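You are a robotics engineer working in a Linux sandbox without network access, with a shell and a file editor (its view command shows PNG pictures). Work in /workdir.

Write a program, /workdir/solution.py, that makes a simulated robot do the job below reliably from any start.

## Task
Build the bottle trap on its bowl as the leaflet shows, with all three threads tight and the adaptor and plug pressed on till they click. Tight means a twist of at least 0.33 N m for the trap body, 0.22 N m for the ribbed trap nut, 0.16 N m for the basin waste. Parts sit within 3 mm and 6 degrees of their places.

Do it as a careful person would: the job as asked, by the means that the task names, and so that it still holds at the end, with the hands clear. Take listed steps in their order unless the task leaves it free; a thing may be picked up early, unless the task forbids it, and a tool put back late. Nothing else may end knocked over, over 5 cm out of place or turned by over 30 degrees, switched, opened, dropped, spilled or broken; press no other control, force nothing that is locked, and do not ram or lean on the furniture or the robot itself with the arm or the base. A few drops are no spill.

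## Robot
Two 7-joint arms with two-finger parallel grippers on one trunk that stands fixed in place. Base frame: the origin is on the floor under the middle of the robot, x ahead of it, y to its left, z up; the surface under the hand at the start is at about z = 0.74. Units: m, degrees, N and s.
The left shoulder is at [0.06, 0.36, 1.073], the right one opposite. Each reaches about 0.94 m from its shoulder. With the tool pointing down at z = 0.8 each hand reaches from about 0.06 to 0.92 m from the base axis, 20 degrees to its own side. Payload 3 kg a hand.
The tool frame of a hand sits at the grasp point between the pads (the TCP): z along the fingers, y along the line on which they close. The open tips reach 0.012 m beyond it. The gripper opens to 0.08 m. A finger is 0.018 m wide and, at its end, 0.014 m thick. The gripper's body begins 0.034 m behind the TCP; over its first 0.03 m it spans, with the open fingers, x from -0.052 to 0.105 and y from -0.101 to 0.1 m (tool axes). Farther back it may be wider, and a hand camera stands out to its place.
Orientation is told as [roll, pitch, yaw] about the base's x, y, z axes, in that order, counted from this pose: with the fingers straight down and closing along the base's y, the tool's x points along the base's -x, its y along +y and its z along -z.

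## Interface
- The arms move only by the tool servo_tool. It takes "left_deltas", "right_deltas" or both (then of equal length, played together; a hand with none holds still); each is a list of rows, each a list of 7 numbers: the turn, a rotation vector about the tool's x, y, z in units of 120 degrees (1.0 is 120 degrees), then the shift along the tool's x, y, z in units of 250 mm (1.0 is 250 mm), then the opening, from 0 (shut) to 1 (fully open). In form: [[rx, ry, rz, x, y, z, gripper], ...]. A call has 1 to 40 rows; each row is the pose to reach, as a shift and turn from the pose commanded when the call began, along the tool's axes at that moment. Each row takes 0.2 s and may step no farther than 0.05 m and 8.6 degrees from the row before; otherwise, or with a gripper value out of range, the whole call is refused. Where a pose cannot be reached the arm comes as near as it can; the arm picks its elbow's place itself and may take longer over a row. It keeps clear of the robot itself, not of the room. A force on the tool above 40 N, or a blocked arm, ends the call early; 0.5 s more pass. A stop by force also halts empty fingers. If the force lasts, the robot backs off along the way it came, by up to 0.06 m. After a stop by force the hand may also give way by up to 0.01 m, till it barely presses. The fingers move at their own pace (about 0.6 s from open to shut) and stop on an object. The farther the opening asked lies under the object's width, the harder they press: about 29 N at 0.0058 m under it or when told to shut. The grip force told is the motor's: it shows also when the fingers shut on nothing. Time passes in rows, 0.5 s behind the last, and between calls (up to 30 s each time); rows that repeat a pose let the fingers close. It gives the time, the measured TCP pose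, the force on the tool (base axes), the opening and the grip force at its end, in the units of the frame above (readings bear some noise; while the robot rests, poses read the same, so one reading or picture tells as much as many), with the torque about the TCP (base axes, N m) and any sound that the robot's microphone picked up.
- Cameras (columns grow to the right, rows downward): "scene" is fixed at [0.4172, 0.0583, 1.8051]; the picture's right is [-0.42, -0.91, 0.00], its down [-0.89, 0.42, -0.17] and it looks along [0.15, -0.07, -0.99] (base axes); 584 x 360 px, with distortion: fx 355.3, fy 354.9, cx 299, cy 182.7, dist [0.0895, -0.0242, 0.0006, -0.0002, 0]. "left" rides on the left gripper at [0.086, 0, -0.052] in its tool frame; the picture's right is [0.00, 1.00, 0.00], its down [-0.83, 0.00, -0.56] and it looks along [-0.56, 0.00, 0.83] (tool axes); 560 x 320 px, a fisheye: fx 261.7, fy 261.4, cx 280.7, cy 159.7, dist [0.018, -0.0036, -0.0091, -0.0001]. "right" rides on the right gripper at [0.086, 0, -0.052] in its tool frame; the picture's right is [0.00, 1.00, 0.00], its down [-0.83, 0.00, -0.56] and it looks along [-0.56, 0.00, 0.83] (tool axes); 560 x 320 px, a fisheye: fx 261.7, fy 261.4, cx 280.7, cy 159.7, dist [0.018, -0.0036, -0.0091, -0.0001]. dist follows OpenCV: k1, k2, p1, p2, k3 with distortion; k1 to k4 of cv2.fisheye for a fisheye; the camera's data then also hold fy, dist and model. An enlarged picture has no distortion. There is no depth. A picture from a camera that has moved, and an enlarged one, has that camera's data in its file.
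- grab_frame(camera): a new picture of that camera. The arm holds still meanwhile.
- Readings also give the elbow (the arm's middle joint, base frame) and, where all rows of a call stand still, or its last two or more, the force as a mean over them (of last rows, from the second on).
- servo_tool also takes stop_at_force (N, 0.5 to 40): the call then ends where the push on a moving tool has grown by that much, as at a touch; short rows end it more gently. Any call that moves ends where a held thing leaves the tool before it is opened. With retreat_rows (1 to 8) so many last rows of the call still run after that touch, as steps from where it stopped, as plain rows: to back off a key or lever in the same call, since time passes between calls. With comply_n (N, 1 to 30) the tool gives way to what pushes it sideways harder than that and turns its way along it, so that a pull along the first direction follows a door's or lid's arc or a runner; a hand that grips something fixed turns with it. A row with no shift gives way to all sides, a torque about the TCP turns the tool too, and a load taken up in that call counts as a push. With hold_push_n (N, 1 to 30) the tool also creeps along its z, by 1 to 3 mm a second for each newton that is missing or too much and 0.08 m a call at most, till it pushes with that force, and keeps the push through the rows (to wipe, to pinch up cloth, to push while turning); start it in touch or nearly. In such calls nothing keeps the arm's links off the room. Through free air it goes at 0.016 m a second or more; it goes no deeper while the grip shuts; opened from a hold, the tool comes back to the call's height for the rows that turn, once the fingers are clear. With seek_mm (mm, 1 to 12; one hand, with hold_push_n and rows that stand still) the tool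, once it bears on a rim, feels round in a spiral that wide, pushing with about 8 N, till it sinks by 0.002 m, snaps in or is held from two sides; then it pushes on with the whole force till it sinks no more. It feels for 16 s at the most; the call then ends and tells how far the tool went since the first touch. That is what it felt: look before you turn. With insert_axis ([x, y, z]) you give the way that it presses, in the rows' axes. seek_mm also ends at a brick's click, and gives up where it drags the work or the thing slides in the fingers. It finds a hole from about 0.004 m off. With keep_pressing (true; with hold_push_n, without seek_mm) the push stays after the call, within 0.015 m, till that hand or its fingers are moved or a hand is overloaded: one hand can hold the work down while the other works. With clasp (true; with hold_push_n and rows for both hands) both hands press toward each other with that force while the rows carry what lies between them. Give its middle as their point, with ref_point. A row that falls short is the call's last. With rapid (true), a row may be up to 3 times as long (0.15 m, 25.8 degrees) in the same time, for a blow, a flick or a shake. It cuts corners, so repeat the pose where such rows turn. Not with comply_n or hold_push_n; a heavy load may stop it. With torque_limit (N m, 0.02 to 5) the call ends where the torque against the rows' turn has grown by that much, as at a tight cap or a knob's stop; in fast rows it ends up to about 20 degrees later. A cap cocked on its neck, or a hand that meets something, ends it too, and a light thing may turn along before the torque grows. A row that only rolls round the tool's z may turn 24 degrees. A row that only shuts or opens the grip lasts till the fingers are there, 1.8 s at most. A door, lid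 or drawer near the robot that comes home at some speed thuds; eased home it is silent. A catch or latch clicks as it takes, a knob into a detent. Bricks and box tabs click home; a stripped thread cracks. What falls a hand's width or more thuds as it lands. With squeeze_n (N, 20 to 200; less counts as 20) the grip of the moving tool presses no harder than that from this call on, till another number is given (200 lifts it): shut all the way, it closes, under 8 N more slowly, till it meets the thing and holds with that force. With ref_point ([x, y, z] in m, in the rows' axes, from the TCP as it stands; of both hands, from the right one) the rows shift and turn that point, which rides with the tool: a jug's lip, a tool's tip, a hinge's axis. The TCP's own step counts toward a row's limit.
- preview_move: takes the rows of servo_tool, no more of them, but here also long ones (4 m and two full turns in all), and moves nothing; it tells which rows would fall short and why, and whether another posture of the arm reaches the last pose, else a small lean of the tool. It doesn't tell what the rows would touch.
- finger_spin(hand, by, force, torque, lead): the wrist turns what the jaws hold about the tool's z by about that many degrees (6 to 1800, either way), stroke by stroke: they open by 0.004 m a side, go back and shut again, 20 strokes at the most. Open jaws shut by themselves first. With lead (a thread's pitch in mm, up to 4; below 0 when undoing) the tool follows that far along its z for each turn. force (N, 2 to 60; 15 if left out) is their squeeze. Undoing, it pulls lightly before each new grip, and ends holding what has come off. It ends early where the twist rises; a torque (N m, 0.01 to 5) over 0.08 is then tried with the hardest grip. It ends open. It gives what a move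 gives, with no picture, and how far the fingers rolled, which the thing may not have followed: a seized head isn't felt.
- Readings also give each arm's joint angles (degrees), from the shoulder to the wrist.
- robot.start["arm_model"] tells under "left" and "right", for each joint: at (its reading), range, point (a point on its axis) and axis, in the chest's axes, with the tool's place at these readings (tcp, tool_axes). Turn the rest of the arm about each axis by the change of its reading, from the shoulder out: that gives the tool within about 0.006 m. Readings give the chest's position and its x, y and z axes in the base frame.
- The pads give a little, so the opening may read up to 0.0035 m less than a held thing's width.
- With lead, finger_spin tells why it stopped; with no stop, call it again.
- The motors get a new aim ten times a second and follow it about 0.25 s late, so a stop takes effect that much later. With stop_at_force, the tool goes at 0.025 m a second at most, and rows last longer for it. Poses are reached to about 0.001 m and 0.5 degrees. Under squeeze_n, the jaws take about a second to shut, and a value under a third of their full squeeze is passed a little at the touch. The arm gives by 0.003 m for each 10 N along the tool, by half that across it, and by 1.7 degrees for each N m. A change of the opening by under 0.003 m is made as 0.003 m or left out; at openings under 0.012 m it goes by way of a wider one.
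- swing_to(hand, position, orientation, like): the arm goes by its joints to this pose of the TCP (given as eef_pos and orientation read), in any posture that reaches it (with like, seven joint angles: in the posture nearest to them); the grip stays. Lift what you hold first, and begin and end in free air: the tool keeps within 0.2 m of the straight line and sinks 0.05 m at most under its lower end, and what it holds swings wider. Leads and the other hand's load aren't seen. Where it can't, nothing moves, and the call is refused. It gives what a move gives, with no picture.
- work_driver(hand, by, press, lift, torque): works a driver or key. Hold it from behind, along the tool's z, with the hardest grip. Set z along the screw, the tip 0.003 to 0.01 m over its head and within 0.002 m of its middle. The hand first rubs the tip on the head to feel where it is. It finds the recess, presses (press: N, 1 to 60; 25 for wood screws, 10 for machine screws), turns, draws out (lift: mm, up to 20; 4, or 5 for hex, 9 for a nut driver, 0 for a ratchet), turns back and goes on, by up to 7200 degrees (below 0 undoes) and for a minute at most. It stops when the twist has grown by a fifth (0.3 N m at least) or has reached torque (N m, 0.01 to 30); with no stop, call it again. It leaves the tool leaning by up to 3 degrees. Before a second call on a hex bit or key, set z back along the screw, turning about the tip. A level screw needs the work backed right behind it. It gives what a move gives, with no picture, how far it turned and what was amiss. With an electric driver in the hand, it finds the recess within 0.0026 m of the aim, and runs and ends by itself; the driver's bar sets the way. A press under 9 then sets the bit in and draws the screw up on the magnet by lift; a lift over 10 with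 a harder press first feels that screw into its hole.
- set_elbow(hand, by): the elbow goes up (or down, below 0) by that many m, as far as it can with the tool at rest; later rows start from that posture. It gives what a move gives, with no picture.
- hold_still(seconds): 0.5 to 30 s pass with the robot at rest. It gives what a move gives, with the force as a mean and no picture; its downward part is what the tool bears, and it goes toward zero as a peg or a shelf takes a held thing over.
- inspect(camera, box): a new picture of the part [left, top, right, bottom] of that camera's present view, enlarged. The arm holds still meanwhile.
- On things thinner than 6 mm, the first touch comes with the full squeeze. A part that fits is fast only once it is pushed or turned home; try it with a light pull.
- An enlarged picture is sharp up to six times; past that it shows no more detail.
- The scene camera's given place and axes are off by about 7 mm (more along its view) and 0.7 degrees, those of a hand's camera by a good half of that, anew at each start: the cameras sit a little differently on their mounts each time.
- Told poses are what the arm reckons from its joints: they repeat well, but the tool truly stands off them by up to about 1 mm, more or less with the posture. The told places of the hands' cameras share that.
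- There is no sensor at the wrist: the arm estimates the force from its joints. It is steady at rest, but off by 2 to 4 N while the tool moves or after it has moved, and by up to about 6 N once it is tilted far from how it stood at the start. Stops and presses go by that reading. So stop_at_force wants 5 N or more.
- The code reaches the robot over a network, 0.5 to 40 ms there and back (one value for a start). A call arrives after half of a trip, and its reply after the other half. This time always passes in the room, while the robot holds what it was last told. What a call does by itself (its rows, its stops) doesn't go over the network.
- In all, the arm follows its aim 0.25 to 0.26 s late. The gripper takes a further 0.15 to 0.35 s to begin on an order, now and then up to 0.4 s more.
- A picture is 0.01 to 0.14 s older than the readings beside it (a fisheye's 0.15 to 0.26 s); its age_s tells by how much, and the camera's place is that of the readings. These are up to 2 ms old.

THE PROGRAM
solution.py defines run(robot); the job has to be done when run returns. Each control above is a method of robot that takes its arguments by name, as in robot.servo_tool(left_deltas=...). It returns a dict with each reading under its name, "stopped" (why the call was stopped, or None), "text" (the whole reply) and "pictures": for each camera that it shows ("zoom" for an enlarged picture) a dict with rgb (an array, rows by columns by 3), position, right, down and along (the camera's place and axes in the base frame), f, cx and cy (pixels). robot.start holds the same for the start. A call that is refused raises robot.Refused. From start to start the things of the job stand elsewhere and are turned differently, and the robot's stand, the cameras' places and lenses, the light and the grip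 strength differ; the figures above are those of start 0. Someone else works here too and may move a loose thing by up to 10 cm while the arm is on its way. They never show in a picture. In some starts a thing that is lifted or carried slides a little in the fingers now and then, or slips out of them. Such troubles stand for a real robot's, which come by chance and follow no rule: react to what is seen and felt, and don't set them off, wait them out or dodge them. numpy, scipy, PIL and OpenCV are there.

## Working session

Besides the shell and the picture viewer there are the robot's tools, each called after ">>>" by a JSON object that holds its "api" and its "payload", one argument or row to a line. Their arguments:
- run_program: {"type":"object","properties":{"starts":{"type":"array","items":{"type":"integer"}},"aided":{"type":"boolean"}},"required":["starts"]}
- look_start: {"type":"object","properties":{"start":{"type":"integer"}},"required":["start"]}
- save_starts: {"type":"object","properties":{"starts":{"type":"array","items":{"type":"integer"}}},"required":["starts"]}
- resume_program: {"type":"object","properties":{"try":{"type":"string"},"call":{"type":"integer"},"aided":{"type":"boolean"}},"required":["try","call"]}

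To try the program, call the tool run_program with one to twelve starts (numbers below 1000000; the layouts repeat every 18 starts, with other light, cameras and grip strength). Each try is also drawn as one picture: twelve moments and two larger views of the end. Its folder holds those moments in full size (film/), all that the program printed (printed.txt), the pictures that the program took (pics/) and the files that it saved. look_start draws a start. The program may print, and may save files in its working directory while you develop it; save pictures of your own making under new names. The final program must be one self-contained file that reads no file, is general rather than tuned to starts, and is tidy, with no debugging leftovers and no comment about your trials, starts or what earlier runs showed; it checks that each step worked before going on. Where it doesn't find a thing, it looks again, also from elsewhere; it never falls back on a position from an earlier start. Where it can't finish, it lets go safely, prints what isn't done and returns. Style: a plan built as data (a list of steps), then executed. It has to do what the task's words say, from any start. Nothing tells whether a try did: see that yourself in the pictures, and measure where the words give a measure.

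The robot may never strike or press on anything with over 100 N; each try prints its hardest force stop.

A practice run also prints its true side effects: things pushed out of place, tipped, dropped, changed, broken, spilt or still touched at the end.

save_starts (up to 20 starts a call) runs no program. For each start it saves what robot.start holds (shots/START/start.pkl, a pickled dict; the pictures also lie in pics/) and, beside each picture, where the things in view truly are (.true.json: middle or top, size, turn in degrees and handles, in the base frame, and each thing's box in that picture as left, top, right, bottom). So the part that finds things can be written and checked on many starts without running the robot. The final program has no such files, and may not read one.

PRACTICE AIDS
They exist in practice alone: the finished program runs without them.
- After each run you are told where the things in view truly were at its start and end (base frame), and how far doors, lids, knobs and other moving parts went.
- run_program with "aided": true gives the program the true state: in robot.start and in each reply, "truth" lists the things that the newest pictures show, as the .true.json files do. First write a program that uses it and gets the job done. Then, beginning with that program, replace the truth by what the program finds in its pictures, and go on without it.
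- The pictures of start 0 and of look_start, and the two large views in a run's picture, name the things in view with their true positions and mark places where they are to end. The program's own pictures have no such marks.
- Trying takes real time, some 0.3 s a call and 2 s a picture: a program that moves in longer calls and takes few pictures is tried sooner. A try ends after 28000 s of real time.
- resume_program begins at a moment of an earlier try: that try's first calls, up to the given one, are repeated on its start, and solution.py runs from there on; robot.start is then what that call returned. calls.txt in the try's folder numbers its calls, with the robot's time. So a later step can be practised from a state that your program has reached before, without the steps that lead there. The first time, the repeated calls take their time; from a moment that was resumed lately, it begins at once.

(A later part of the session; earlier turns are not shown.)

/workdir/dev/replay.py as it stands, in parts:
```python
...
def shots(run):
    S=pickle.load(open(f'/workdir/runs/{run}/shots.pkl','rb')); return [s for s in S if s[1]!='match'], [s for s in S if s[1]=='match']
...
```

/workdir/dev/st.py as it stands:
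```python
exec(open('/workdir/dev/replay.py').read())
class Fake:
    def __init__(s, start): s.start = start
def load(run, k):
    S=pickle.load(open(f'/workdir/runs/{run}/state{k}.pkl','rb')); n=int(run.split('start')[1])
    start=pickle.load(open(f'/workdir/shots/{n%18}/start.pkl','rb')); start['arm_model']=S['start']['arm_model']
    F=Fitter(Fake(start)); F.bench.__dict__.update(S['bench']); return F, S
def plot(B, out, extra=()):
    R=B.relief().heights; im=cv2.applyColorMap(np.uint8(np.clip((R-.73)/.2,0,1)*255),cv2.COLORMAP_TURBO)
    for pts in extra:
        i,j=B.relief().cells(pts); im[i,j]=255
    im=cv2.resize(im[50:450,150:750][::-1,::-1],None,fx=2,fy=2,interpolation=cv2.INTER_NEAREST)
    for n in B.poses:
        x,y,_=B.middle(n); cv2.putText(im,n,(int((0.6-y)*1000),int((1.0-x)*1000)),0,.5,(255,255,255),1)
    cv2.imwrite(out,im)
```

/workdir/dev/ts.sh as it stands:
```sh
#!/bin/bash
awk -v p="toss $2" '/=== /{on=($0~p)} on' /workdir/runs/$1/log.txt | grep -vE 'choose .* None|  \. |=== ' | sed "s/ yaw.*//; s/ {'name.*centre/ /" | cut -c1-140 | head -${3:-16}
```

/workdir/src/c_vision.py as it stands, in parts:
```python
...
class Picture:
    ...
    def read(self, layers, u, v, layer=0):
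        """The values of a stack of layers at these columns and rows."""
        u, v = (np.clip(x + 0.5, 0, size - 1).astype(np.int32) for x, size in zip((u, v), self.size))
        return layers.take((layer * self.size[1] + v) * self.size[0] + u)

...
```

>>> {"api": "run_program", "payload": {
  "starts": [348,349,350,351,352,353,354,355,356,357,358,359],
  "aided": true
}}

```text
start 348: the program ran to its end; ended at 1492 s after 541 calls; force stops 0; side effects: bt plug on the floor; picture: runs/055_start348/film.png
truly, at the start (base frame, m): bowl seal middle [0.473, 0.25, 0.763], turned -90.0 degrees; dip tube middle [0.652, 0.213, 0.776], turned 88.0 degrees; inlet pipe middle [0.524, 0.034, 0.796], turned -159.0 degrees; cone seal middle [0.473, -0.15, 0.763], turned -90.0 degrees; slip ring middle [0.643, 0.15, 0.763], turned -90.0 degrees; trap body middle [0.63, -0.32, 0.778], turned -26.0 degrees; ribbed trap nut middle [0.62, -0.195, 0.762], turned -16.0 degrees; waste adaptor middle [0.416, -0.225, 0.77], turned -115.0 degrees; basin waste middle [0.581, 0.402, 0.776], turned -110.0 degrees; click plug middle [0.486, 0.386, 0.769], turned -160.0 degrees; trap bowl middle [0.583, 0.0, 0.778], turned -90.0 degrees; bottle trap leaflet middle [0.83, -0.006, 0.873], turned -86.0 degrees; bottle trap board middle [0.548, 0.0, 0.759], turned -90.0 degrees
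truly, at the end (base frame, m): bowl seal middle [0.45, -0.09, 0.754], turned 31.0 degrees; dip tube middle [0.615, 0.254, 0.776], turned -74.0 degrees; inlet pipe middle [0.53, -0.209, 0.796], turned -158.0 degrees; cone seal middle [0.45, 0.151, 0.754], turned 48.0 degrees; slip ring middle [0.475, -0.33, 0.754], turned 16.0 degrees; trap body middle [0.56, -0.333, 0.79], turned 72.0 degrees; ribbed trap nut middle [0.6, -0.169, 0.762], turned 0.0 degrees; waste adaptor middle [0.45, 0.331, 0.77], turned -100.0 degrees; basin waste middle [0.532, 0.166, 0.776], turned -96.0 degrees; click plug middle [0.457, -0.027, 0.017], turned 92.0 degrees
truly, parts that move: bench leaf turns from 0 (shut) to 90 (open) degrees: -0 at the start, -0 to -0 on the way, -0 at the end

start 349: the program ran to its end; ended at 1321 s after 524 calls; force stops 1, the hardest at 40 N; side effects: none; picture: runs/055_start349/film.png
truly, at the start (base frame, m): bowl seal middle [0.623, 0.25, 0.763], turned -90.0 degrees; dip tube middle [0.817, -0.084, 0.776], turned -39.0 degrees; inlet pipe middle [0.696, 0.076, 0.796], turned -14.0 degrees; cone seal middle [0.623, -0.15, 0.763], turned -90.0 degrees; slip ring middle [0.793, 0.15, 0.763], turned -90.0 degrees; trap body middle [0.762, -0.33, 0.778], turned -99.0 degrees; ribbed trap nut middle [0.544, 0.046, 0.76], turned 178.0 degrees; waste adaptor middle [0.689, -0.287, 0.77], turned -180.0 degrees; basin waste middle [0.696, 0.287, 0.776], turned 175.0 degrees; click plug middle [0.618, 0.382, 0.769], turned -54.0 degrees; trap bowl middle [0.733, 0.0, 0.778], turned -90.0 degrees; bottle trap board middle [0.698, 0.0, 0.759], turned -90.0 degrees
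truly, at the end (base frame, m): bowl seal middle [0.597, 0.359, 0.754], turned -145.0 degrees; dip tube middle [0.751, -0.314, 0.776], turned -38.0 degrees; inlet pipe middle [0.669, -0.359, 0.796], turned -28.0 degrees; cone seal middle [0.599, -0.091, 0.754], turned -74.0 degrees; slip ring middle [0.679, 0.165, 0.754], turned -142.0 degrees; trap body middle [0.711, -0.157, 0.79], turned 150.0 degrees; ribbed trap nut middle [0.693, 0.255, 0.762], turned 60.0 degrees; waste adaptor middle [0.747, 0.225, 0.77], turned 144.0 degrees; basin waste middle [0.601, -0.285, 0.776], turned -131.0 degrees; click plug middle [0.598, 0.119, 0.769], turned -44.0 degrees
truly, parts that move: bench leaf turns from 0 (shut) to 90 (open) degrees: -0 at the start, -0 to -0 on the way, -0 at the end

start 350: the program ran to its end; ended at 1690 s after 630 calls; force stops 0; side effects: none; picture: runs/055_start350/film.png
truly, at the start (base frame, m): bowl seal middle [0.623, 0.1, 0.763], turned -90.0 degrees; dip tube middle [0.584, -0.015, 0.776], turned 165.0 degrees; inlet pipe middle [0.667, 0.003, 0.796], turned 98.0 degrees; cone seal middle [0.623, -0.3, 0.763], turned -90.0 degrees; slip ring middle [0.793, 0.0, 0.763], turned -90.0 degrees; trap body middle [0.691, -0.474, 0.778], turned -52.0 degrees; ribbed trap nut middle [0.66, -0.19, 0.762], turned 145.0 degrees; waste adaptor middle [0.57, -0.478, 0.77], turned 73.0 degrees; basin waste middle [0.574, 0.183, 0.776], turned 80.0 degrees; click plug middle [0.788, 0.157, 0.769], turned 17.0 degrees; trap bowl middle [0.733, -0.15, 0.778], turned -90.0 degrees; bottle trap board middle [0.698, -0.15, 0.759], turned -90.0 degrees; bottle trap leaflet middle [0.995, -0.169, 0.873], turned -87.0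 degrees
truly, at the end (base frame, m): bowl seal middle [0.706, -0.04, 0.754], turned -147.0 degrees; dip tube middle [0.597, -0.061, 0.776], turned -165.0 degrees; inlet pipe middle [0.653, 0.014, 0.796], turned 71.0 degrees; cone seal middle [0.725, -0.48, 0.754], turned 82.0 degrees; slip ring middle [0.764, -0.316, 0.754], turned -82.0 degrees; trap body middle [0.708, -0.324, 0.79], turned 30.0 degrees; ribbed trap nut middle [0.599, -0.242, 0.762], turned -170.0 degrees; waste adaptor middle [0.602, -0.452, 0.77], turned -164.0 degrees; basin waste middle [0.596, 0.176, 0.776], turned -105.0 degrees; click plug middle [0.762, 0.105, 0.769], turned 33.0 degrees

start 351: the program ran to its end; ended at 1170 s after 455 calls; force stops 0; side effects: none; picture: runs/055_start351/film.png
truly, at the start (base frame, m): bowl seal middle [0.473, 0.2, 0.763], turned -90.0 degrees; dip tube middle [0.441, -0.13, 0.776], turned 39.0 degrees; inlet pipe middle [0.561, 0.079, 0.796], turned -26.0 degrees; cone seal middle [0.473, -0.2, 0.763], turned -90.0 degrees; slip ring middle [0.643, 0.1, 0.763], turned -90.0 degrees; trap body middle [0.601, -0.372, 0.778], turned -133.0 degrees; ribbed trap nut middle [0.432, 0.08, 0.762], turned -131.0 degrees; waste adaptor middle [0.471, -0.397, 0.77], turned 93.0 degrees; basin waste middle [0.641, 0.24, 0.776], turned 12.0 degrees; click plug middle [0.417, 0.279, 0.769], turned -169.0 degrees; trap bowl middle [0.583, -0.05, 0.778], turned -90.0 degrees; bottle trap board middle [0.548, -0.05, 0.759], turned -90.0 degrees; bottle trap leaflet middle [0.825, 0.057, 0.873], turned -87.0 degrees
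truly, at the end (base frame, m): bowl seal middle [0.448, -0.395, 0.754], turned 16.0 degrees; dip tube middle [0.532, 0.163, 0.771], turned -41.0 degrees; inlet pipe middle [0.612, 0.222, 0.767], turned 45.0 degrees; cone seal middle [0.518, -0.334, 0.754], turned 122.0 degrees; slip ring middle [0.448, -0.139, 0.754], turned -103.0 degrees; trap body middle [0.613, -0.378, 0.79], turned -90.0 degrees; ribbed trap nut middle [0.448, 0.042, 0.762], turned -162.0 degrees; waste adaptor middle [0.447, 0.282, 0.77], turned -134.0 degrees; basin waste middle [0.547, -0.216, 0.776], turned 94.0 degrees; click plug middle [0.448, -0.274, 0.769], turned -167.0 degrees
truly, parts that move: bench leaf turns from 0 (shut) to 90 (open) degrees: -0 at the start, -0 to -0 on the way, -0 at the end

start 352: the program ran to its end; ended at 951 s after 387 calls; force stops 1, the hardest at 40 N; side effects: bt waste was dropped, not set down; bt plug was dropped, not set down; bt body was dropped, not set down; picture: runs/055_start352/film.png
truly, at the start (base frame, m): bowl seal middle [0.523, 0.15, 0.763], turned -90.0 degrees; dip tube middle [0.488, -0.14, 0.776], turned -39.0 degrees; inlet pipe middle [0.578, -0.016, 0.796], turned 78.0 degrees; cone seal middle [0.523, -0.25, 0.763], turned -90.0 degrees; slip ring middle [0.693, 0.05, 0.763], turned -90.0 degrees; trap body middle [0.59, -0.389, 0.778], turned -79.0 degrees; ribbed trap nut middle [0.454, -0.247, 0.762], turned 149.0 degrees; waste adaptor middle [0.466, -0.359, 0.77], turned 46.0 degrees; basin waste middle [0.691, 0.132, 0.776], turned 63.0 degrees; click plug middle [0.695, 0.28, 0.769], turned 67.0 degrees; trap bowl middle [0.633, -0.1, 0.778], turned -90.0 degrees; bottle trap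 board middle [0.598, -0.1, 0.759], turned -90.0 degrees
truly, at the end (base frame, m): bowl seal middle [0.505, -0.198, 0.754], turned -173.0 degrees; dip tube middle [0.622, -0.415, 0.776], turned -23.0 degrees; inlet pipe middle [0.499, -0.009, 0.796], turned 79.0 degrees; cone seal middle [0.5, 0.067, 0.754], turned -106.0 degrees; slip ring middle [0.611, 0.14, 0.754], turned -134.0 degrees; trap body middle [0.583, -0.271, 0.79], turned -150.0 degrees; ribbed trap nut middle [0.5, 0.231, 0.762], turned 119.0 degrees; waste adaptor middle [0.498, -0.383, 0.77], turned 76.0 degrees; basin waste middle [0.666, 0.155, 0.776], turned 94.0 degrees; click plug middle [0.583, 0.067, 0.769], turned 129.0 degrees

start 353: the program ran to its end; ended at 1382 s after 514 calls; force stops 0; side effects: bt body on the floor; bt waste on the floor; picture: runs/055_start353/film.png
truly, at the start (base frame, m): bowl seal middle [0.573, 0.15, 0.763], turned -90.0 degrees; dip tube middle [0.527, -0.138, 0.776], turned 48.0 degrees; inlet pipe middle [0.648, 0.005, 0.796], turned 7.0 degrees; cone seal middle [0.573, -0.25, 0.763], turned -90.0 degrees; slip ring middle [0.743, 0.05, 0.763], turned -90.0 degrees; trap body middle [0.57, -0.422, 0.778], turned -126.0 degrees; ribbed trap nut middle [0.795, -0.068, 0.762], turned -166.0 degrees; waste adaptor middle [0.702, -0.417, 0.77], turned 112.0 degrees; basin waste middle [0.745, 0.188, 0.776], turned 62.0 degrees; click plug middle [0.724, 0.285, 0.769], turned 59.0 degrees; trap bowl middle [0.683, -0.1, 0.778], turned -90.0 degrees; bottle trap board middle [0.648, -0.1, 0.759], turned -90.0 degrees; bottle trap leaflet middle [0.95, -0.093, 0.873], turned -90.0 degrees
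truly, at the end (base frame, m): bowl seal middle [0.674, 0.067, 0.754], turned -17.0 degrees; dip tube middle [0.658, 0.141, 0.776], turned 3.0 degrees; inlet pipe middle [0.548, 0.005, 0.796], turned 22.0 degrees; cone seal middle [0.552, 0.246, 0.754], turned 54.0 degrees; slip ring middle [0.548, -0.325, 0.754], turned -48.0 degrees; trap body middle [0.276, -0.861, 0.026], turned -169.0 degrees; ribbed trap nut middle [0.644, -0.264, 0.762], turned -134.0 degrees; waste adaptor middle [0.617, -0.354, 0.77], turned 112.0 degrees; basin waste middle [0.044, 1.232, 0.024], turned -158.0 degrees; click plug middle [0.733, 0.276, 0.767], turned 54.0 degrees

start 354: the program ran to its end; ended at 997 s after 431 calls; force stops 0; side effects: none; picture: runs/055_start354/film.png
truly, at the start (base frame, m): bowl seal middle [0.573, 0.25, 0.763], turned -90.0 degrees; dip tube middle [0.761, -0.104, 0.776], turned 124.0 degrees; inlet pipe middle [0.673, 0.115, 0.796], turned 100.0 degrees; cone seal middle [0.573, -0.15, 0.763], turned -90.0 degrees; slip ring middle [0.743, 0.15, 0.763], turned -90.0 degrees; trap body middle [0.706, -0.302, 0.778], turned -65.0 degrees; ribbed trap nut middle [0.808, 0.121, 0.758], turned 88.0 degrees; waste adaptor middle [0.508, -0.297, 0.77], turned 79.0 degrees; basin waste middle [0.726, 0.382, 0.776], turned 12.0 degrees; click plug middle [0.737, 0.272, 0.769], turned 119.0 degrees; bottle trap board middle [0.648, 0.0, 0.759], turned -90.0 degrees; trap bowl middle [0.683, 0.0, 0.778], turned -90.0 degrees
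truly, at the end (base frame, m): bowl seal middle [0.63, 0.179, 0.754], turned -117.0 degrees; dip tube middle [0.645, -0.165, 0.776], turned -167.0 degrees; inlet pipe middle [0.548, 0.105, 0.796], turned 85.0 degrees; cone seal middle [0.551, 0.33, 0.754], turned 30.0 degrees; slip ring middle [0.551, 0.166, 0.754], turned -131.0 degrees; trap body middle [0.7, -0.312, 0.79], turned 16.0 degrees; ribbed trap nut middle [0.548, -0.089, 0.762], turned 6.0 degrees; waste adaptor middle [0.548, -0.345, 0.77], turned 94.0 degrees; basin waste middle [0.713, 0.27, 0.776], turned -17.0 degrees; click plug middle [0.562, -0.224, 0.769], turned 142.0 degrees
truly, parts that move: bench leaf turns from 0 (shut) to 90 (open) degrees: -0 at the start, -0 to -0 on the way, -0 at the end

start 355: the program ran to its end; ended at 1466 s after 514 calls; force stops 2, the hardest at 40 N; side effects: bt body on the floor; picture: runs/055_start355/film.png
truly, at the start (base frame, m): bowl seal middle [0.423, 0.15, 0.763], turned -90.0 degrees; dip tube middle [0.58, -0.171, 0.776], turned -158.0 degrees; inlet pipe middle [0.473, 0.058, 0.796], turned -23.0 degrees; cone seal middle [0.423, -0.25, 0.763], turned -90.0 degrees; slip ring middle [0.593, 0.05, 0.763], turned -90.0 degrees; trap body middle [0.469, -0.424, 0.778], turned 147.0 degrees; ribbed trap nut middle [0.415, -0.149, 0.762], turned -102.0 degrees; waste adaptor middle [0.602, -0.329, 0.77], turned 78.0 degrees; basin waste middle [0.596, 0.239, 0.776], turned 85.0 degrees; click plug middle [0.539, 0.136, 0.769], turned 144.0 degrees; trap bowl middle [0.533, -0.1, 0.778], turned -90.0 degrees; bottle trap board middle [0.498, -0.1, 0.759], turned -90.0 degrees; bottle trap leaflet middle [0.764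, -0.207, 0.873], turned -88.0 degrees
truly, at the end (base frame, m): bowl seal middle [0.397, 0.02, 0.754], turned -113.0 degrees; dip tube middle [0.454, -0.415, 0.776], turned -173.0 degrees; inlet pipe middle [0.467, 0.065, 0.796], turned -51.0 degrees; cone seal middle [0.493, -0.264, 0.754], turned -112.0 degrees; slip ring middle [0.398, 0.23, 0.754], turned -137.0 degrees; trap body middle [0.15, -0.247, 0.035], turned 62.0 degrees; ribbed trap nut middle [0.537, 0.095, 0.762], turned 142.0 degrees; waste adaptor middle [0.565, -0.281, 0.77], turned 47.0 degrees; basin waste middle [0.563, 0.17, 0.776], turned 69.0 degrees; click plug middle [0.399, -0.19, 0.769], turned -159.0 degrees

start 356: the program ran to its end; ended at 2401 s after 771 calls; force stops 0; side effects: bt waste was dropped, not set down; bt plug was dropped, not set down; bt body was dropped, not set down; picture: runs/055_start356/film.png
truly, at the start (base frame, m): bowl seal middle [0.473, 0.15, 0.763], turned -90.0 degrees; dip tube middle [0.486, -0.176, 0.776], turned 95.0 degrees; inlet pipe middle [0.606, -0.034, 0.796], turned -78.0 degrees; cone seal middle [0.473, -0.25, 0.763], turned -90.0 degrees; slip ring middle [0.643, 0.05, 0.763], turned -90.0 degrees; trap body middle [0.513, -0.334, 0.778], turned -167.0 degrees; ribbed trap nut middle [0.663, -0.143, 0.762], turned -27.0 degrees; waste adaptor middle [0.553, -0.429, 0.77], turned -80.0 degrees; basin waste middle [0.619, 0.129, 0.776], turned 69.0 degrees; click plug middle [0.481, 0.243, 0.769], turned 113.0 degrees; trap bowl middle [0.583, -0.1, 0.778], turned -90.0 degrees; bottle trap board middle [0.548, -0.1, 0.759], turned -90.0 degrees; bottle trap leaflet middle [0.846, -0.085, 0.873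], turned -91.0 degrees
truly, at the end (base frame, m): bowl seal middle [0.485, 0.064, 0.779], turned 169.0 degrees; dip tube middle [0.615, 0.14, 0.776], turned 97.0 degrees; inlet pipe middle [0.447, -0.189, 0.796], turned -78.0 degrees; cone seal middle [0.561, 0.08, 0.754], turned -85.0 degrees; slip ring middle [0.448, -0.324, 0.754], turned -65.0 degrees; trap body middle [0.463, 0.065, 0.79], turned 0.0 degrees; ribbed trap nut middle [0.612, -0.431, 0.762], turned -20.0 degrees; waste adaptor middle [0.613, -0.264, 0.77], turned 7.0 degrees; basin waste middle [0.502, -0.371, 0.776], turned 100.0 degrees; click plug middle [0.449, 0.231, 0.769], turned 109.0 degrees
truly, parts that move: bench leaf turns from 0 (shut) to 90 (open) degrees: -0 at the start, -0 to -0 on the way, -0 at the end

start 357: the program ran to its end; ended at 1452 s after 541 calls; force stops 0; side effects: none; picture: runs/055_start357/film.png
truly, at the start (base frame, m): bowl seal middle [0.573, 0.25, 0.763], turned -90.0 degrees; dip tube middle [0.527, 0.083, 0.776], turned 106.0 degrees; inlet pipe middle [0.599, 0.091, 0.796], turned 85.0 degrees; cone seal middle [0.573, -0.15, 0.763], turned -90.0 degrees; slip ring middle [0.743, 0.15, 0.763], turned -90.0 degrees; trap body middle [0.67, -0.317, 0.778], turned 58.0 degrees; ribbed trap nut middle [0.679, -0.085, 0.762], turned -177.0 degrees; waste adaptor middle [0.569, -0.334, 0.77], turned -53.0 degrees; basin waste middle [0.538, 0.371, 0.776], turned -133.0 degrees; click plug middle [0.761, 0.282, 0.769], turned 153.0 degrees; bottle trap board middle [0.648, 0.0, 0.759], turned -90.0 degrees; trap bowl middle [0.683, 0.0, 0.778], turned -90.0 degrees
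truly, at the end (base frame, m): bowl seal middle [0.632, 0.18, 0.754], turned -78.0 degrees; dip tube middle [0.549, 0.091, 0.776], turned 106.0 degrees; inlet pipe middle [0.644, -0.18, 0.796], turned 70.0 degrees; cone seal middle [0.548, -0.089, 0.754], turned -78.0 degrees; slip ring middle [0.549, -0.224, 0.754], turned 164.0 degrees; trap body middle [0.59, 0.315, 0.794], turned -1.0 degrees; ribbed trap nut middle [0.547, -0.299, 0.762], turned 107.0 degrees; waste adaptor middle [0.541, 0.158, 0.77], turned -57.0 degrees; basin waste middle [0.559, 0.202, 0.776], turned -135.0 degrees; click plug middle [0.66, 0.255, 0.769], turned 138.0 degrees
truly, parts that move: bench leaf turns from 0 (shut) to 90 (open) degrees: -0 at the start, -0 to -0 on the way, -0 at the end

start 358: the program ran to its end; ended at 1152 s after 466 calls; force stops 0; side effects: none; picture: runs/055_start358/film.png
truly, at the start (base frame, m): bowl seal middle [0.623, 0.2, 0.763], turned -90.0 degrees; dip tube middle [0.584, 0.124, 0.776], turned -104.0 degrees; inlet pipe middle [0.659, -0.018, 0.796], turned -99.0 degrees; cone seal middle [0.623, -0.2, 0.763], turned -90.0 degrees; slip ring middle [0.793, 0.1, 0.763], turned -90.0 degrees; trap body middle [0.723, -0.298, 0.778], turned 36.0 degrees; ribbed trap nut middle [0.585, -0.13, 0.762], turned 84.0 degrees; waste adaptor middle [0.592, -0.356, 0.77], turned -45.0 degrees; basin waste middle [0.638, 0.323, 0.776], turned -7.0 degrees; click plug middle [0.783, 0.315, 0.769], turned -74.0 degrees; trap bowl middle [0.733, -0.05, 0.778], turned -90.0 degrees; bottle trap board middle [0.698, -0.05, 0.759], turned -90.0 degrees
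truly, at the end (base frame, m): bowl seal middle [0.722, 0.159, 0.754], turned -84.0 degrees; dip tube middle [0.748, -0.334, 0.776], turned -159.0 degrees; inlet pipe middle [0.666, -0.41, 0.796], turned -99.0 degrees; cone seal middle [0.64, 0.117, 0.754], turned 8.0 degrees; slip ring middle [0.602, 0.281, 0.754], turned -147.0 degrees; trap body middle [0.681, -0.207, 0.79], turned 149.0 degrees; ribbed trap nut middle [0.599, -0.149, 0.762], turned 159.0 degrees; waste adaptor middle [0.597, -0.289, 0.77], turned -45.0 degrees; basin waste middle [0.598, 0.039, 0.776], turned -83.0 degrees; click plug middle [0.764, 0.235, 0.769], turned -91.0 degrees

start 359: the program ran to its end; ended at 1574 s after 633 calls; force stops 0; side effects: none; picture: runs/055_start359/film.png
truly, at the start (base frame, m): bowl seal middle [0.423, 0.3, 0.763], turned -90.0 degrees; dip tube middle [0.584, -0.022, 0.776], turned 43.0 degrees; inlet pipe middle [0.52, 0.235, 0.796], turned 47.0 degrees; cone seal middle [0.423, -0.1, 0.763], turned -90.0 degrees; slip ring middle [0.593, 0.2, 0.763], turned -90.0 degrees; trap body middle [0.487, -0.221, 0.778], turned 49.0 degrees; ribbed trap nut middle [0.352, 0.078, 0.762], turned -37.0 degrees; waste adaptor middle [0.365, -0.215, 0.77], turned -170.0 degrees; basin waste middle [0.613, 0.289, 0.776], turned -172.0 degrees; click plug middle [0.557, 0.416, 0.769], turned -36.0 degrees; trap bowl middle [0.533, 0.05, 0.778], turned -90.0 degrees; bottle trap board middle [0.498, 0.05, 0.759], turned -90.0 degrees; bottle trap leaflet middle [0.789, 0.153, 0.873], turned -92.0 degrees
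truly, at the end (base frame, m): bowl seal middle [0.411, -0.295, 0.754], turned -116.0 degrees; dip tube middle [0.565, 0.305, 0.776], turned 130.0 degrees; inlet pipe middle [0.492, 0.287, 0.767], turned 29.0 degrees; cone seal middle [0.399, 0.382, 0.754], turned -121.0 degrees; slip ring middle [0.561, -0.296, 0.754], turned -83.0 degrees; trap body middle [0.458, -0.162, 0.79], turned 117.0 degrees; ribbed trap nut middle [0.534, -0.116, 0.762], turned -8.0 degrees; waste adaptor middle [0.397, -0.04, 0.77], turned -154.0 degrees; basin waste middle [0.398, 0.171, 0.776], turned -172.0 degrees; click plug middle [0.562, -0.206, 0.769], turned -52.0 degrees
truly, parts that move: bench leaf turns from 0 (shut) to 90 (open) degrees: -0 at the start, -0 to -0 on the way, -0 at the end
```

```bash
cd /workdir; for d in runs/055_start3*; do echo "## ${d##*_}: $(grep -c RECOVERED $d/log.txt) rec; $(grep -E 'RECOVERED' $d/log.txt | awk '$6>1{printf "%s(%s) ",$4,$6}') GAVE: $(grep 'GAVE UP' $d/log.txt | sed "s/.*GAVE UP \([a-z]*\).*'centre': \(\[[^]]*\]\).*'tilt': \([0-9]*\).*/\1\2t\3/" | tr '\n' ' ')"; grep MISHAP $d/log.txt | grep -v "slipped out" | sed 's/.*MISHAP //' | sort | uniq -c | tr '\n' ';'; grep -c Traceback $d/log.txt; done
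```

```text
## start348: 9 rec;  GAVE: plug[0.457, -0.027, 0.017]t180 
      1 the fingers missed the plug;      2 the plug is not in sight;0
## start349: 10 rec; body(2) slip(2)  GAVE: 
      1 the fingers met something on their way to the trap body;      1 the fingers missed the slip ring;0
## start350: 9 rec; cone(3)  GAVE: seal[0.668, -0.009, 0.82]t77 
      2 the bowl seal is not where it seemed to be;      2 the fingers missed the cone seal;0
## start351: 10 rec; body(3) seal(3)  GAVE: 
      3 the fingers met something on their way to the bowl seal;0
## start352: 10 rec;  GAVE: 
0
## start353: 7 rec; slip(2) adaptor(2)  GAVE: waste[0.044, 1.232, 0.024]t79 plug[0.733, 0.276, 0.767]t49 body[0.276, -0.861, 0.026]t91 
      1 the basin waste is not in sight;      1 the fingers missed the plug;      1 the plug is not in sight;      1 the trap body is not in sight;0
## start354: 10 rec; dip(2) plug(2) seal(2)  GAVE: 
      1 the fingers missed the bowl seal;0
## start355: 9 rec; seal(3)  GAVE: body[0.15, -0.247, 0.035]t148 
      2 the fingers missed the bowl seal;      2 the trap body is not in sight;0
## start356: 9 rec;  GAVE: seal[0.485, 0.064, 0.779]t95 
      2 the bowl seal is not where it seemed to be;0
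## start357: 9 rec;  GAVE: waste[0.559, 0.202, 0.776]t79 
      2 the basin waste is not in sight;0
## start358: 10 rec; waste(2) cone(3)  GAVE: 
      1 the fingers met something on their way to the cone seal;      1 the fingers missed the cone seal;0
## start359: 9 rec; seal(2)  GAVE: pipe[0.492, 0.287, 0.767]t90 
      1 the bowl seal can't be set down as it is held;      3 the inlet pipe is not where it seemed to be;0
```

```bash
cd /workdir && for a in "353 plug" "357 waste" "359 pipe" "348 plug"; do set -- $a; echo "## $a"; dev/ts.sh 055_start$1 $2 34; done
```

```text
## 353 plug
[248 598s] choose plug seat   ('left', -15, 0, [-0.71, 0.71, 0.0])
[252 613s] ov052_plug share 0.95 moved [-1.9  2.7  0.6] err [-0.3  0.8  0.3] tilt 0/0 true [724. 285. 769.]
[256 622s] MISHAP the plug slipped out of the fingers
[260 632s] hunt plug x122 0.29 4s err [ -73.8 -168.2   -3.7] tilt 173/49 true [733. 276. 767.]
[273 658s] hunt plug x122 0.28 16s err [ -30.5 -396.8    6.6] tilt 68/49 true [733. 276. 767.]
[287 700s] hunt plug x122 0.25 17s err [ -43.7 -402.2    7.5] tilt 66/49 true [733. 276. 767.]
[301 746s] hunt plug x122 0.31 18s err [ -18.7 -385.3    0.8] tilt 67/49 true [733. 276. 767.]
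[303 770s] ov053_plug share 0.49 moved [-15.1   7.4   8.7] err [ -33.2 -378.2   10.9] tilt 61/49 true [733. 276. 767.]
[303 770s] MISHAP the plug is not in sight
[307 777s] hunt plug x122 0.47 4s err [  74.7 -497.2   16.1] tilt 50/49 true [733. 276. 767.]
[309 787s] ov054_plug share 0.25 moved [ 11.9 -16.4  -6.3] err [  87.1 -513.     9.2] tilt 53/49 true [733. 276. 767.]
[312 799s] ov055_plug share 0.56 moved [-6.6  9.6  1.1] err [  76.4 -244.6   11.5] tilt 47/49 true [733. 276. 767.]
[312 799s] choose plug seat   ('left', -60, 0, [0.0, 1.0, 0.0])
[315 804s] ov056_plug share 0.57 moved [10.3 10.8 -9.5] err [  87.1 -233.8    1.5] tilt 49/49 true [733. 276. 767.]
[315 804s] choose plug seat   ('left', -75, 0, [0.0, 1.0, 0.0])
[317 807s] ov057_plug share 0.56 moved [-2.1  5.4 -4. ] err [  83.9 -228.4   -1.4] tilt 44/49 true [733. 276. 767.]
[321 816s] MISHAP the fingers missed the plug
[321 816s] GAVE UP plug ': [0.733, 0.276, 0.767], 'size': [0.052, 0.052, 0.034], 'yaw': 54.0, 'tilt': 49, 'foot_top_z': [0.734, 0.799]}
## 357 waste
[408 1076s] choose waste seat   ('left', 0, 0, [0.5, 0.87, 0.0])
[411 1081s] ov080_waste share 0.82 moved [0.6 0.3 0.8] err [0.5 0.1 0.4] tilt 0/0 true [538. 371. 776.]
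[417 1093s] TOSSED waste [624.6 147.6 900.3]
[417 1093s] MISHAP the basin waste slipped out of the fingers
[421 1100s] hunt waste x122 0.29 5s err [-27.  -41.4  13.5] tilt 77/79 true [559. 202. 776.]
[434 1128s] hunt waste x122 0.20 16s err [-22.1 -42.9   0.2] tilt 159/79 true [559. 202. 776.]
[448 1173s] hunt waste x122 0.18 15s err [ 108.6 -283.5    8.7] tilt 156/79 true [559. 202. 776.]
[462 1216s] hunt waste x122 0.35 15s err [ 305.4 -406.7   -0.6] tilt 77/79 true [559. 202. 776.]
[464 1236s] ov081_waste share 0.11 moved [-3.2  6.9 -9.4] err [ 302.7 -399.5  -10.1] tilt 78/79 true [559. 202. 776.]
[464 1236s] MISHAP the basin waste is not in sight
[468 1244s] hunt waste x122 0.30 4s err [ 251.2 -338.1   -4.3] tilt 73/79 true [559. 202. 776.]
[470 1251s] ov082_waste share 0.50 moved [ 5.6 -9.2 -6.5] err [ 256.8 -347.5  -11. ] tilt 73/79 true [559. 202. 776.]
[484 1284s] hunt waste x122 0.19 15s err [ 66.2 110.3  27.5] tilt 109/79 true [559. 202. 776.]
[498 1324s] hunt waste x122 0.19 17s err [-1.4  5.   5.9] tilt 78/79 true [559. 202. 776.]
[512 1368s] hunt waste x122 0.32 16s err [ 322.6 -396.1  -10.1] tilt 79/79 true [559. 202. 776.]
[514 1389s] ov083_waste share 0.12 moved [ -2.7 -10.7   1.8] err [ 320.8 -406.2   -8.5] tilt 79/79 true [559. 202. 776.]
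[514 1389s] MISHAP the basin waste is not in sight
[514 1389s] GAVE UP waste ': [0.559, 0.202, 0.776], 'size': [0.057, 0.057, 0.048], 'yaw': -135.0, 'tilt': 79, 'foot_top_z': [0.735, 0.817]}
## 359 pipe
[363 905s] choose pipe seat   ('left', 0, 0, [-0.5, 0.87, 0.0])
[367 920s] ov081_pipe share 0.15 moved [7.2 1.7 0.2] err [ 33.9 -50.1  28.7] tilt 0/90 true [492. 287. 767.]
[371 931s] hunt pipe x73 0.84 3s err [-1.2  0.6 -1.4] tilt 89/90 true [492. 287. 767.]
[373 940s] ov082_pipe share 0.96 moved [ 0.  -0.8  2.1] err [-1.2 -0.2  0.3] tilt 90/90 true [492. 287. 767.]
[373 940s] choose pipe    ('left', -45, 0, [0.87, 0.5, 0.0])
[373 940s] choose dip    ('left', 0, 0, [-0.26, 0.97, 0.0])
[373 940s] choose dip    ('left', 0, 0, [-0.26, 0.97, 0.0])
[375 946s] ov083_dip share 0.85 moved [-0.3  0.2  0.1] err [-0.3 -0.4 -0.2] tilt 0/0 true [564. 305. 776.]
[381 959s] ov084_dip share 0.84 moved [ 0.2 -0.6 -3.4] err [ 0.3 -0.1  0.3] tilt 0/1 true [564. 304. 812.]
[381 959s] ov085_dip share 0.38 moved [-0.1 -0.4 -0.2] err [-0.2 -0.   3.5] tilt 0/1 true [564. 304. 812.]
[389 976s] hunt pipe x73 0.81 4s err [-1.2 -0.  -1.5] tilt 89/90 true [492. 287. 767.]
[391 986s] ov086_pipe share 0.91 moved [ 0.1 -1.   2.8] err [-0.6 -0.8  0.2] tilt 91/90 true [492. 287. 767.]
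[391 986s] choose pipe    ('left', -45, 0, [0.87, 0.5, 0.0])
[391 986s] choose dip    ('left', 0, 0, [-0.71, 0.71, 0.0])
[391 986s] choose dip    ('left', 0, 0, [-0.71, 0.71, 0.0])
[394 993s] ov087_dip share 0.87 moved [ 0.5  0.4 -0.1] err [-0.1 -1.  -0.4] tilt 0/0 true [564. 306. 776.]
[400 1006s] ov088_dip share 0.82 moved [ 0.7 -0.8  0.7] err [-0.1 -0.3  0.2] tilt 1/0 true [564. 304. 816.]
[400 1006s] ov089_dip share 0.73 moved [ 0.6 -0.5  0.5] err [-0.2 -0.   0.1] tilt 1/0 true [564. 304. 816.]
[408 1024s] hunt pipe x73 0.81 3s err [-1.   0.1 -1.7] tilt 91/90 true [492. 287. 767.]
[410 1033s] ov090_pipe share 0.96 moved [ 0.6 -0.6  0.7] err [-0.8 -0.7  0.2] tilt 89/90 true [492. 287. 767.]
[410 1033s] choose pipe    ('left', -45, 0, [0.87, 0.5, 0.0])
[410 1033s] choose dip    ('left', 0, 0, [-0.71, 0.71, 0.0])
[410 1033s] choose dip    ('left', 0, 0, [-0.71, 0.71, 0.0])
[413 1040s] ov091_dip share 0.85 moved [ 0.3 -0.3  0.2] err [-0.2 -0.7 -0.1] tilt 0/0 true [564. 305. 776.]
[419 1053s] ov092_dip share 0.82 moved [0.  0.  0.7] err [-0.  -0.2 -0. ] tilt 1/1 true [564. 304. 817.]
[419 1053s] ov093_dip share 0.74 moved [0.1 0.  0.5] err [-0.  -0.2 -0.3] tilt 1/1 true [564. 304. 817.]
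[427 1072s] hunt pipe x73 0.81 3s err [-1.4  0.4 -1.6] tilt 90/90 true [492. 287. 767.]
[429 1080s] ov094_pipe share 0.94 moved [ 0.2 -0.7  1.8] err [-1.2 -0.3  0.3] tilt 90/90 true [492. 287. 767.]
[429 1080s] choose pipe    ('left', -45, 0, [0.87, 0.5, 0.0])
[429 1080s] choose dip    ('left', 0, 0, [-0.26, 0.97, 0.0])
[429 1080s] choose dip    ('left', 0, 0, [-0.26, 0.97, 0.0])
[432 1088s] ov095_dip share 0.87 moved [-0.2 -0.1  0.2] err [-0.7 -0.6 -0.1] tilt 0/0 true [564. 305. 776.]
[438 1100s] ov096_dip share 0.80 moved [-0.3  0.4  0.6] err [-0.5 -0.4 -0.2] tilt 1/1 true [564. 305. 816.]
[438 1100s] ov097_dip share 0.83 moved [-0.1  0.3  0.4] err [-0.4 -0.4 -0.3] tilt 1/1 true [564. 305. 816.]
## 348 plug
[81 197s] choose plug seat   ('left', 0, 0, [0.26, -0.97, 0.0])
[84 203s] ov031_plug share 0.87 moved [-0.6  0.5  0.7] err [ 0.6 -0.6  0.4] tilt 1/0 true [486. 386. 769.]
[88 212s] MISHAP the fingers missed the plug
[92 222s] hunt plug x122 0.78 4s err [-0.1 -1.2 -2.1] tilt 180/180 true [440. 345. 769.]
[94 228s] ov032_plug share 0.88 moved [ 0.7  0.7 -0.6] err [ 0.7 -0.6 -0.8] tilt 180/180 true [440. 345. 769.]
[94 228s] choose plug  flip  ('left', 195, 0, [-0.5, 0.87, 0.0])
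[97 234s] ov033_plug share 0.89 moved [-0.4 -0.1 -1. ] err [ 0.5 -0.6 -1.2] tilt 179/180 true [440. 345. 769.]
[103 248s] ov034_plug share 0.77 moved [-0.8  0.2  0.6] err [-0.1 -0.6  1.1] tilt 91/90 true [ 451.  -15. 1060.]
[103 248s] ov035_plug share 0.80 moved [-0.2 -0.1  0.2] err [ 0.1 -0.9  1. ] tilt 90/90 true [ 451.  -15. 1060.]
[106 256s] ov036_plug share 0.94 moved [-0.4  0.8 -1.2] err [-0.3 -0.1 -0.1] tilt 90/90 true [ 451.  -15. 1060.]
[114 274s] TOSSED plug [ 462.     4.5 1049.8]
[114 274s] MISHAP the plug slipped out of the fingers
[119 293s] hunt plug x122 0.25 4s err [149.4   0.8 756.5] tilt 75/180 true [457. -27.  17.]
[132 331s] hunt plug x122 0.24 15s err [135.2  -2.3 755.2] tilt 73/180 true [457. -27.  17.]
[146 384s] hunt plug x122 0.21 14s err [148.1  10.2 760.2] tilt 69/180 true [457. -27.  17.]
[160 436s] hunt plug x122 0.28 14s err [154.6  18.2 756.5] tilt 69/180 true [457. -27.  17.]
[160 436s] MISHAP the plug is not in sight
[165 466s] hunt plug x122 0.21 4s err [146.7   4.2 761.6] tilt 178/180 true [457. -27.  17.]
[178 505s] hunt plug x122 0.40 15s err [257.5  16.9 737.5] tilt 47/180 true [457. -27.  17.]
[180 525s] ov037_plug share 0.40 moved [-2.9  0.2  2.1] err [255.6  17.4 738.4] tilt 53/180 true [457. -27.  17.]
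[194 569s] hunt plug x122 0.24 14s err [135.6  -2.5 754.3] tilt 74/180 true [457. -27.  17.]
[208 622s] hunt plug x122 0.31 16s err [154.5  18.2 757.4] tilt 69/180 true [457. -27.  17.]
[210 643s] ov038_plug share 0.33 moved [-10.3   5.3   2.3] err [144.6  24.1 760.1] tilt 68/180 true [457. -27.  17.]
[210 643s] MISHAP the plug is not in sight
[210 643s] GAVE UP plug ': [0.457, -0.027, 0.017], 'size': [0.052, 0.052, 0.034], 'yaw': 92.0, 'tilt': 180, 'foot_top_z': [0.0, 0.034]}
```

```bash
cd /workdir && cat > dev/r35.py <<'E'
exec(open('/workdir/dev/st.py').read())
ims=[]
for run,c in (('055_start353',260),('055_start357',421)):
    P=[s for s in shots(run)[0] if s[0]<=c][-2:]
    ims.append(np.hstack([cv2.imdecode(s[2]['rgb'],1)[...,::-1] for s in P]))
cv2.imwrite('view/a.png',np.vstack(ims))
E
python3 dev/r35.py
```

```text
(no output)
```

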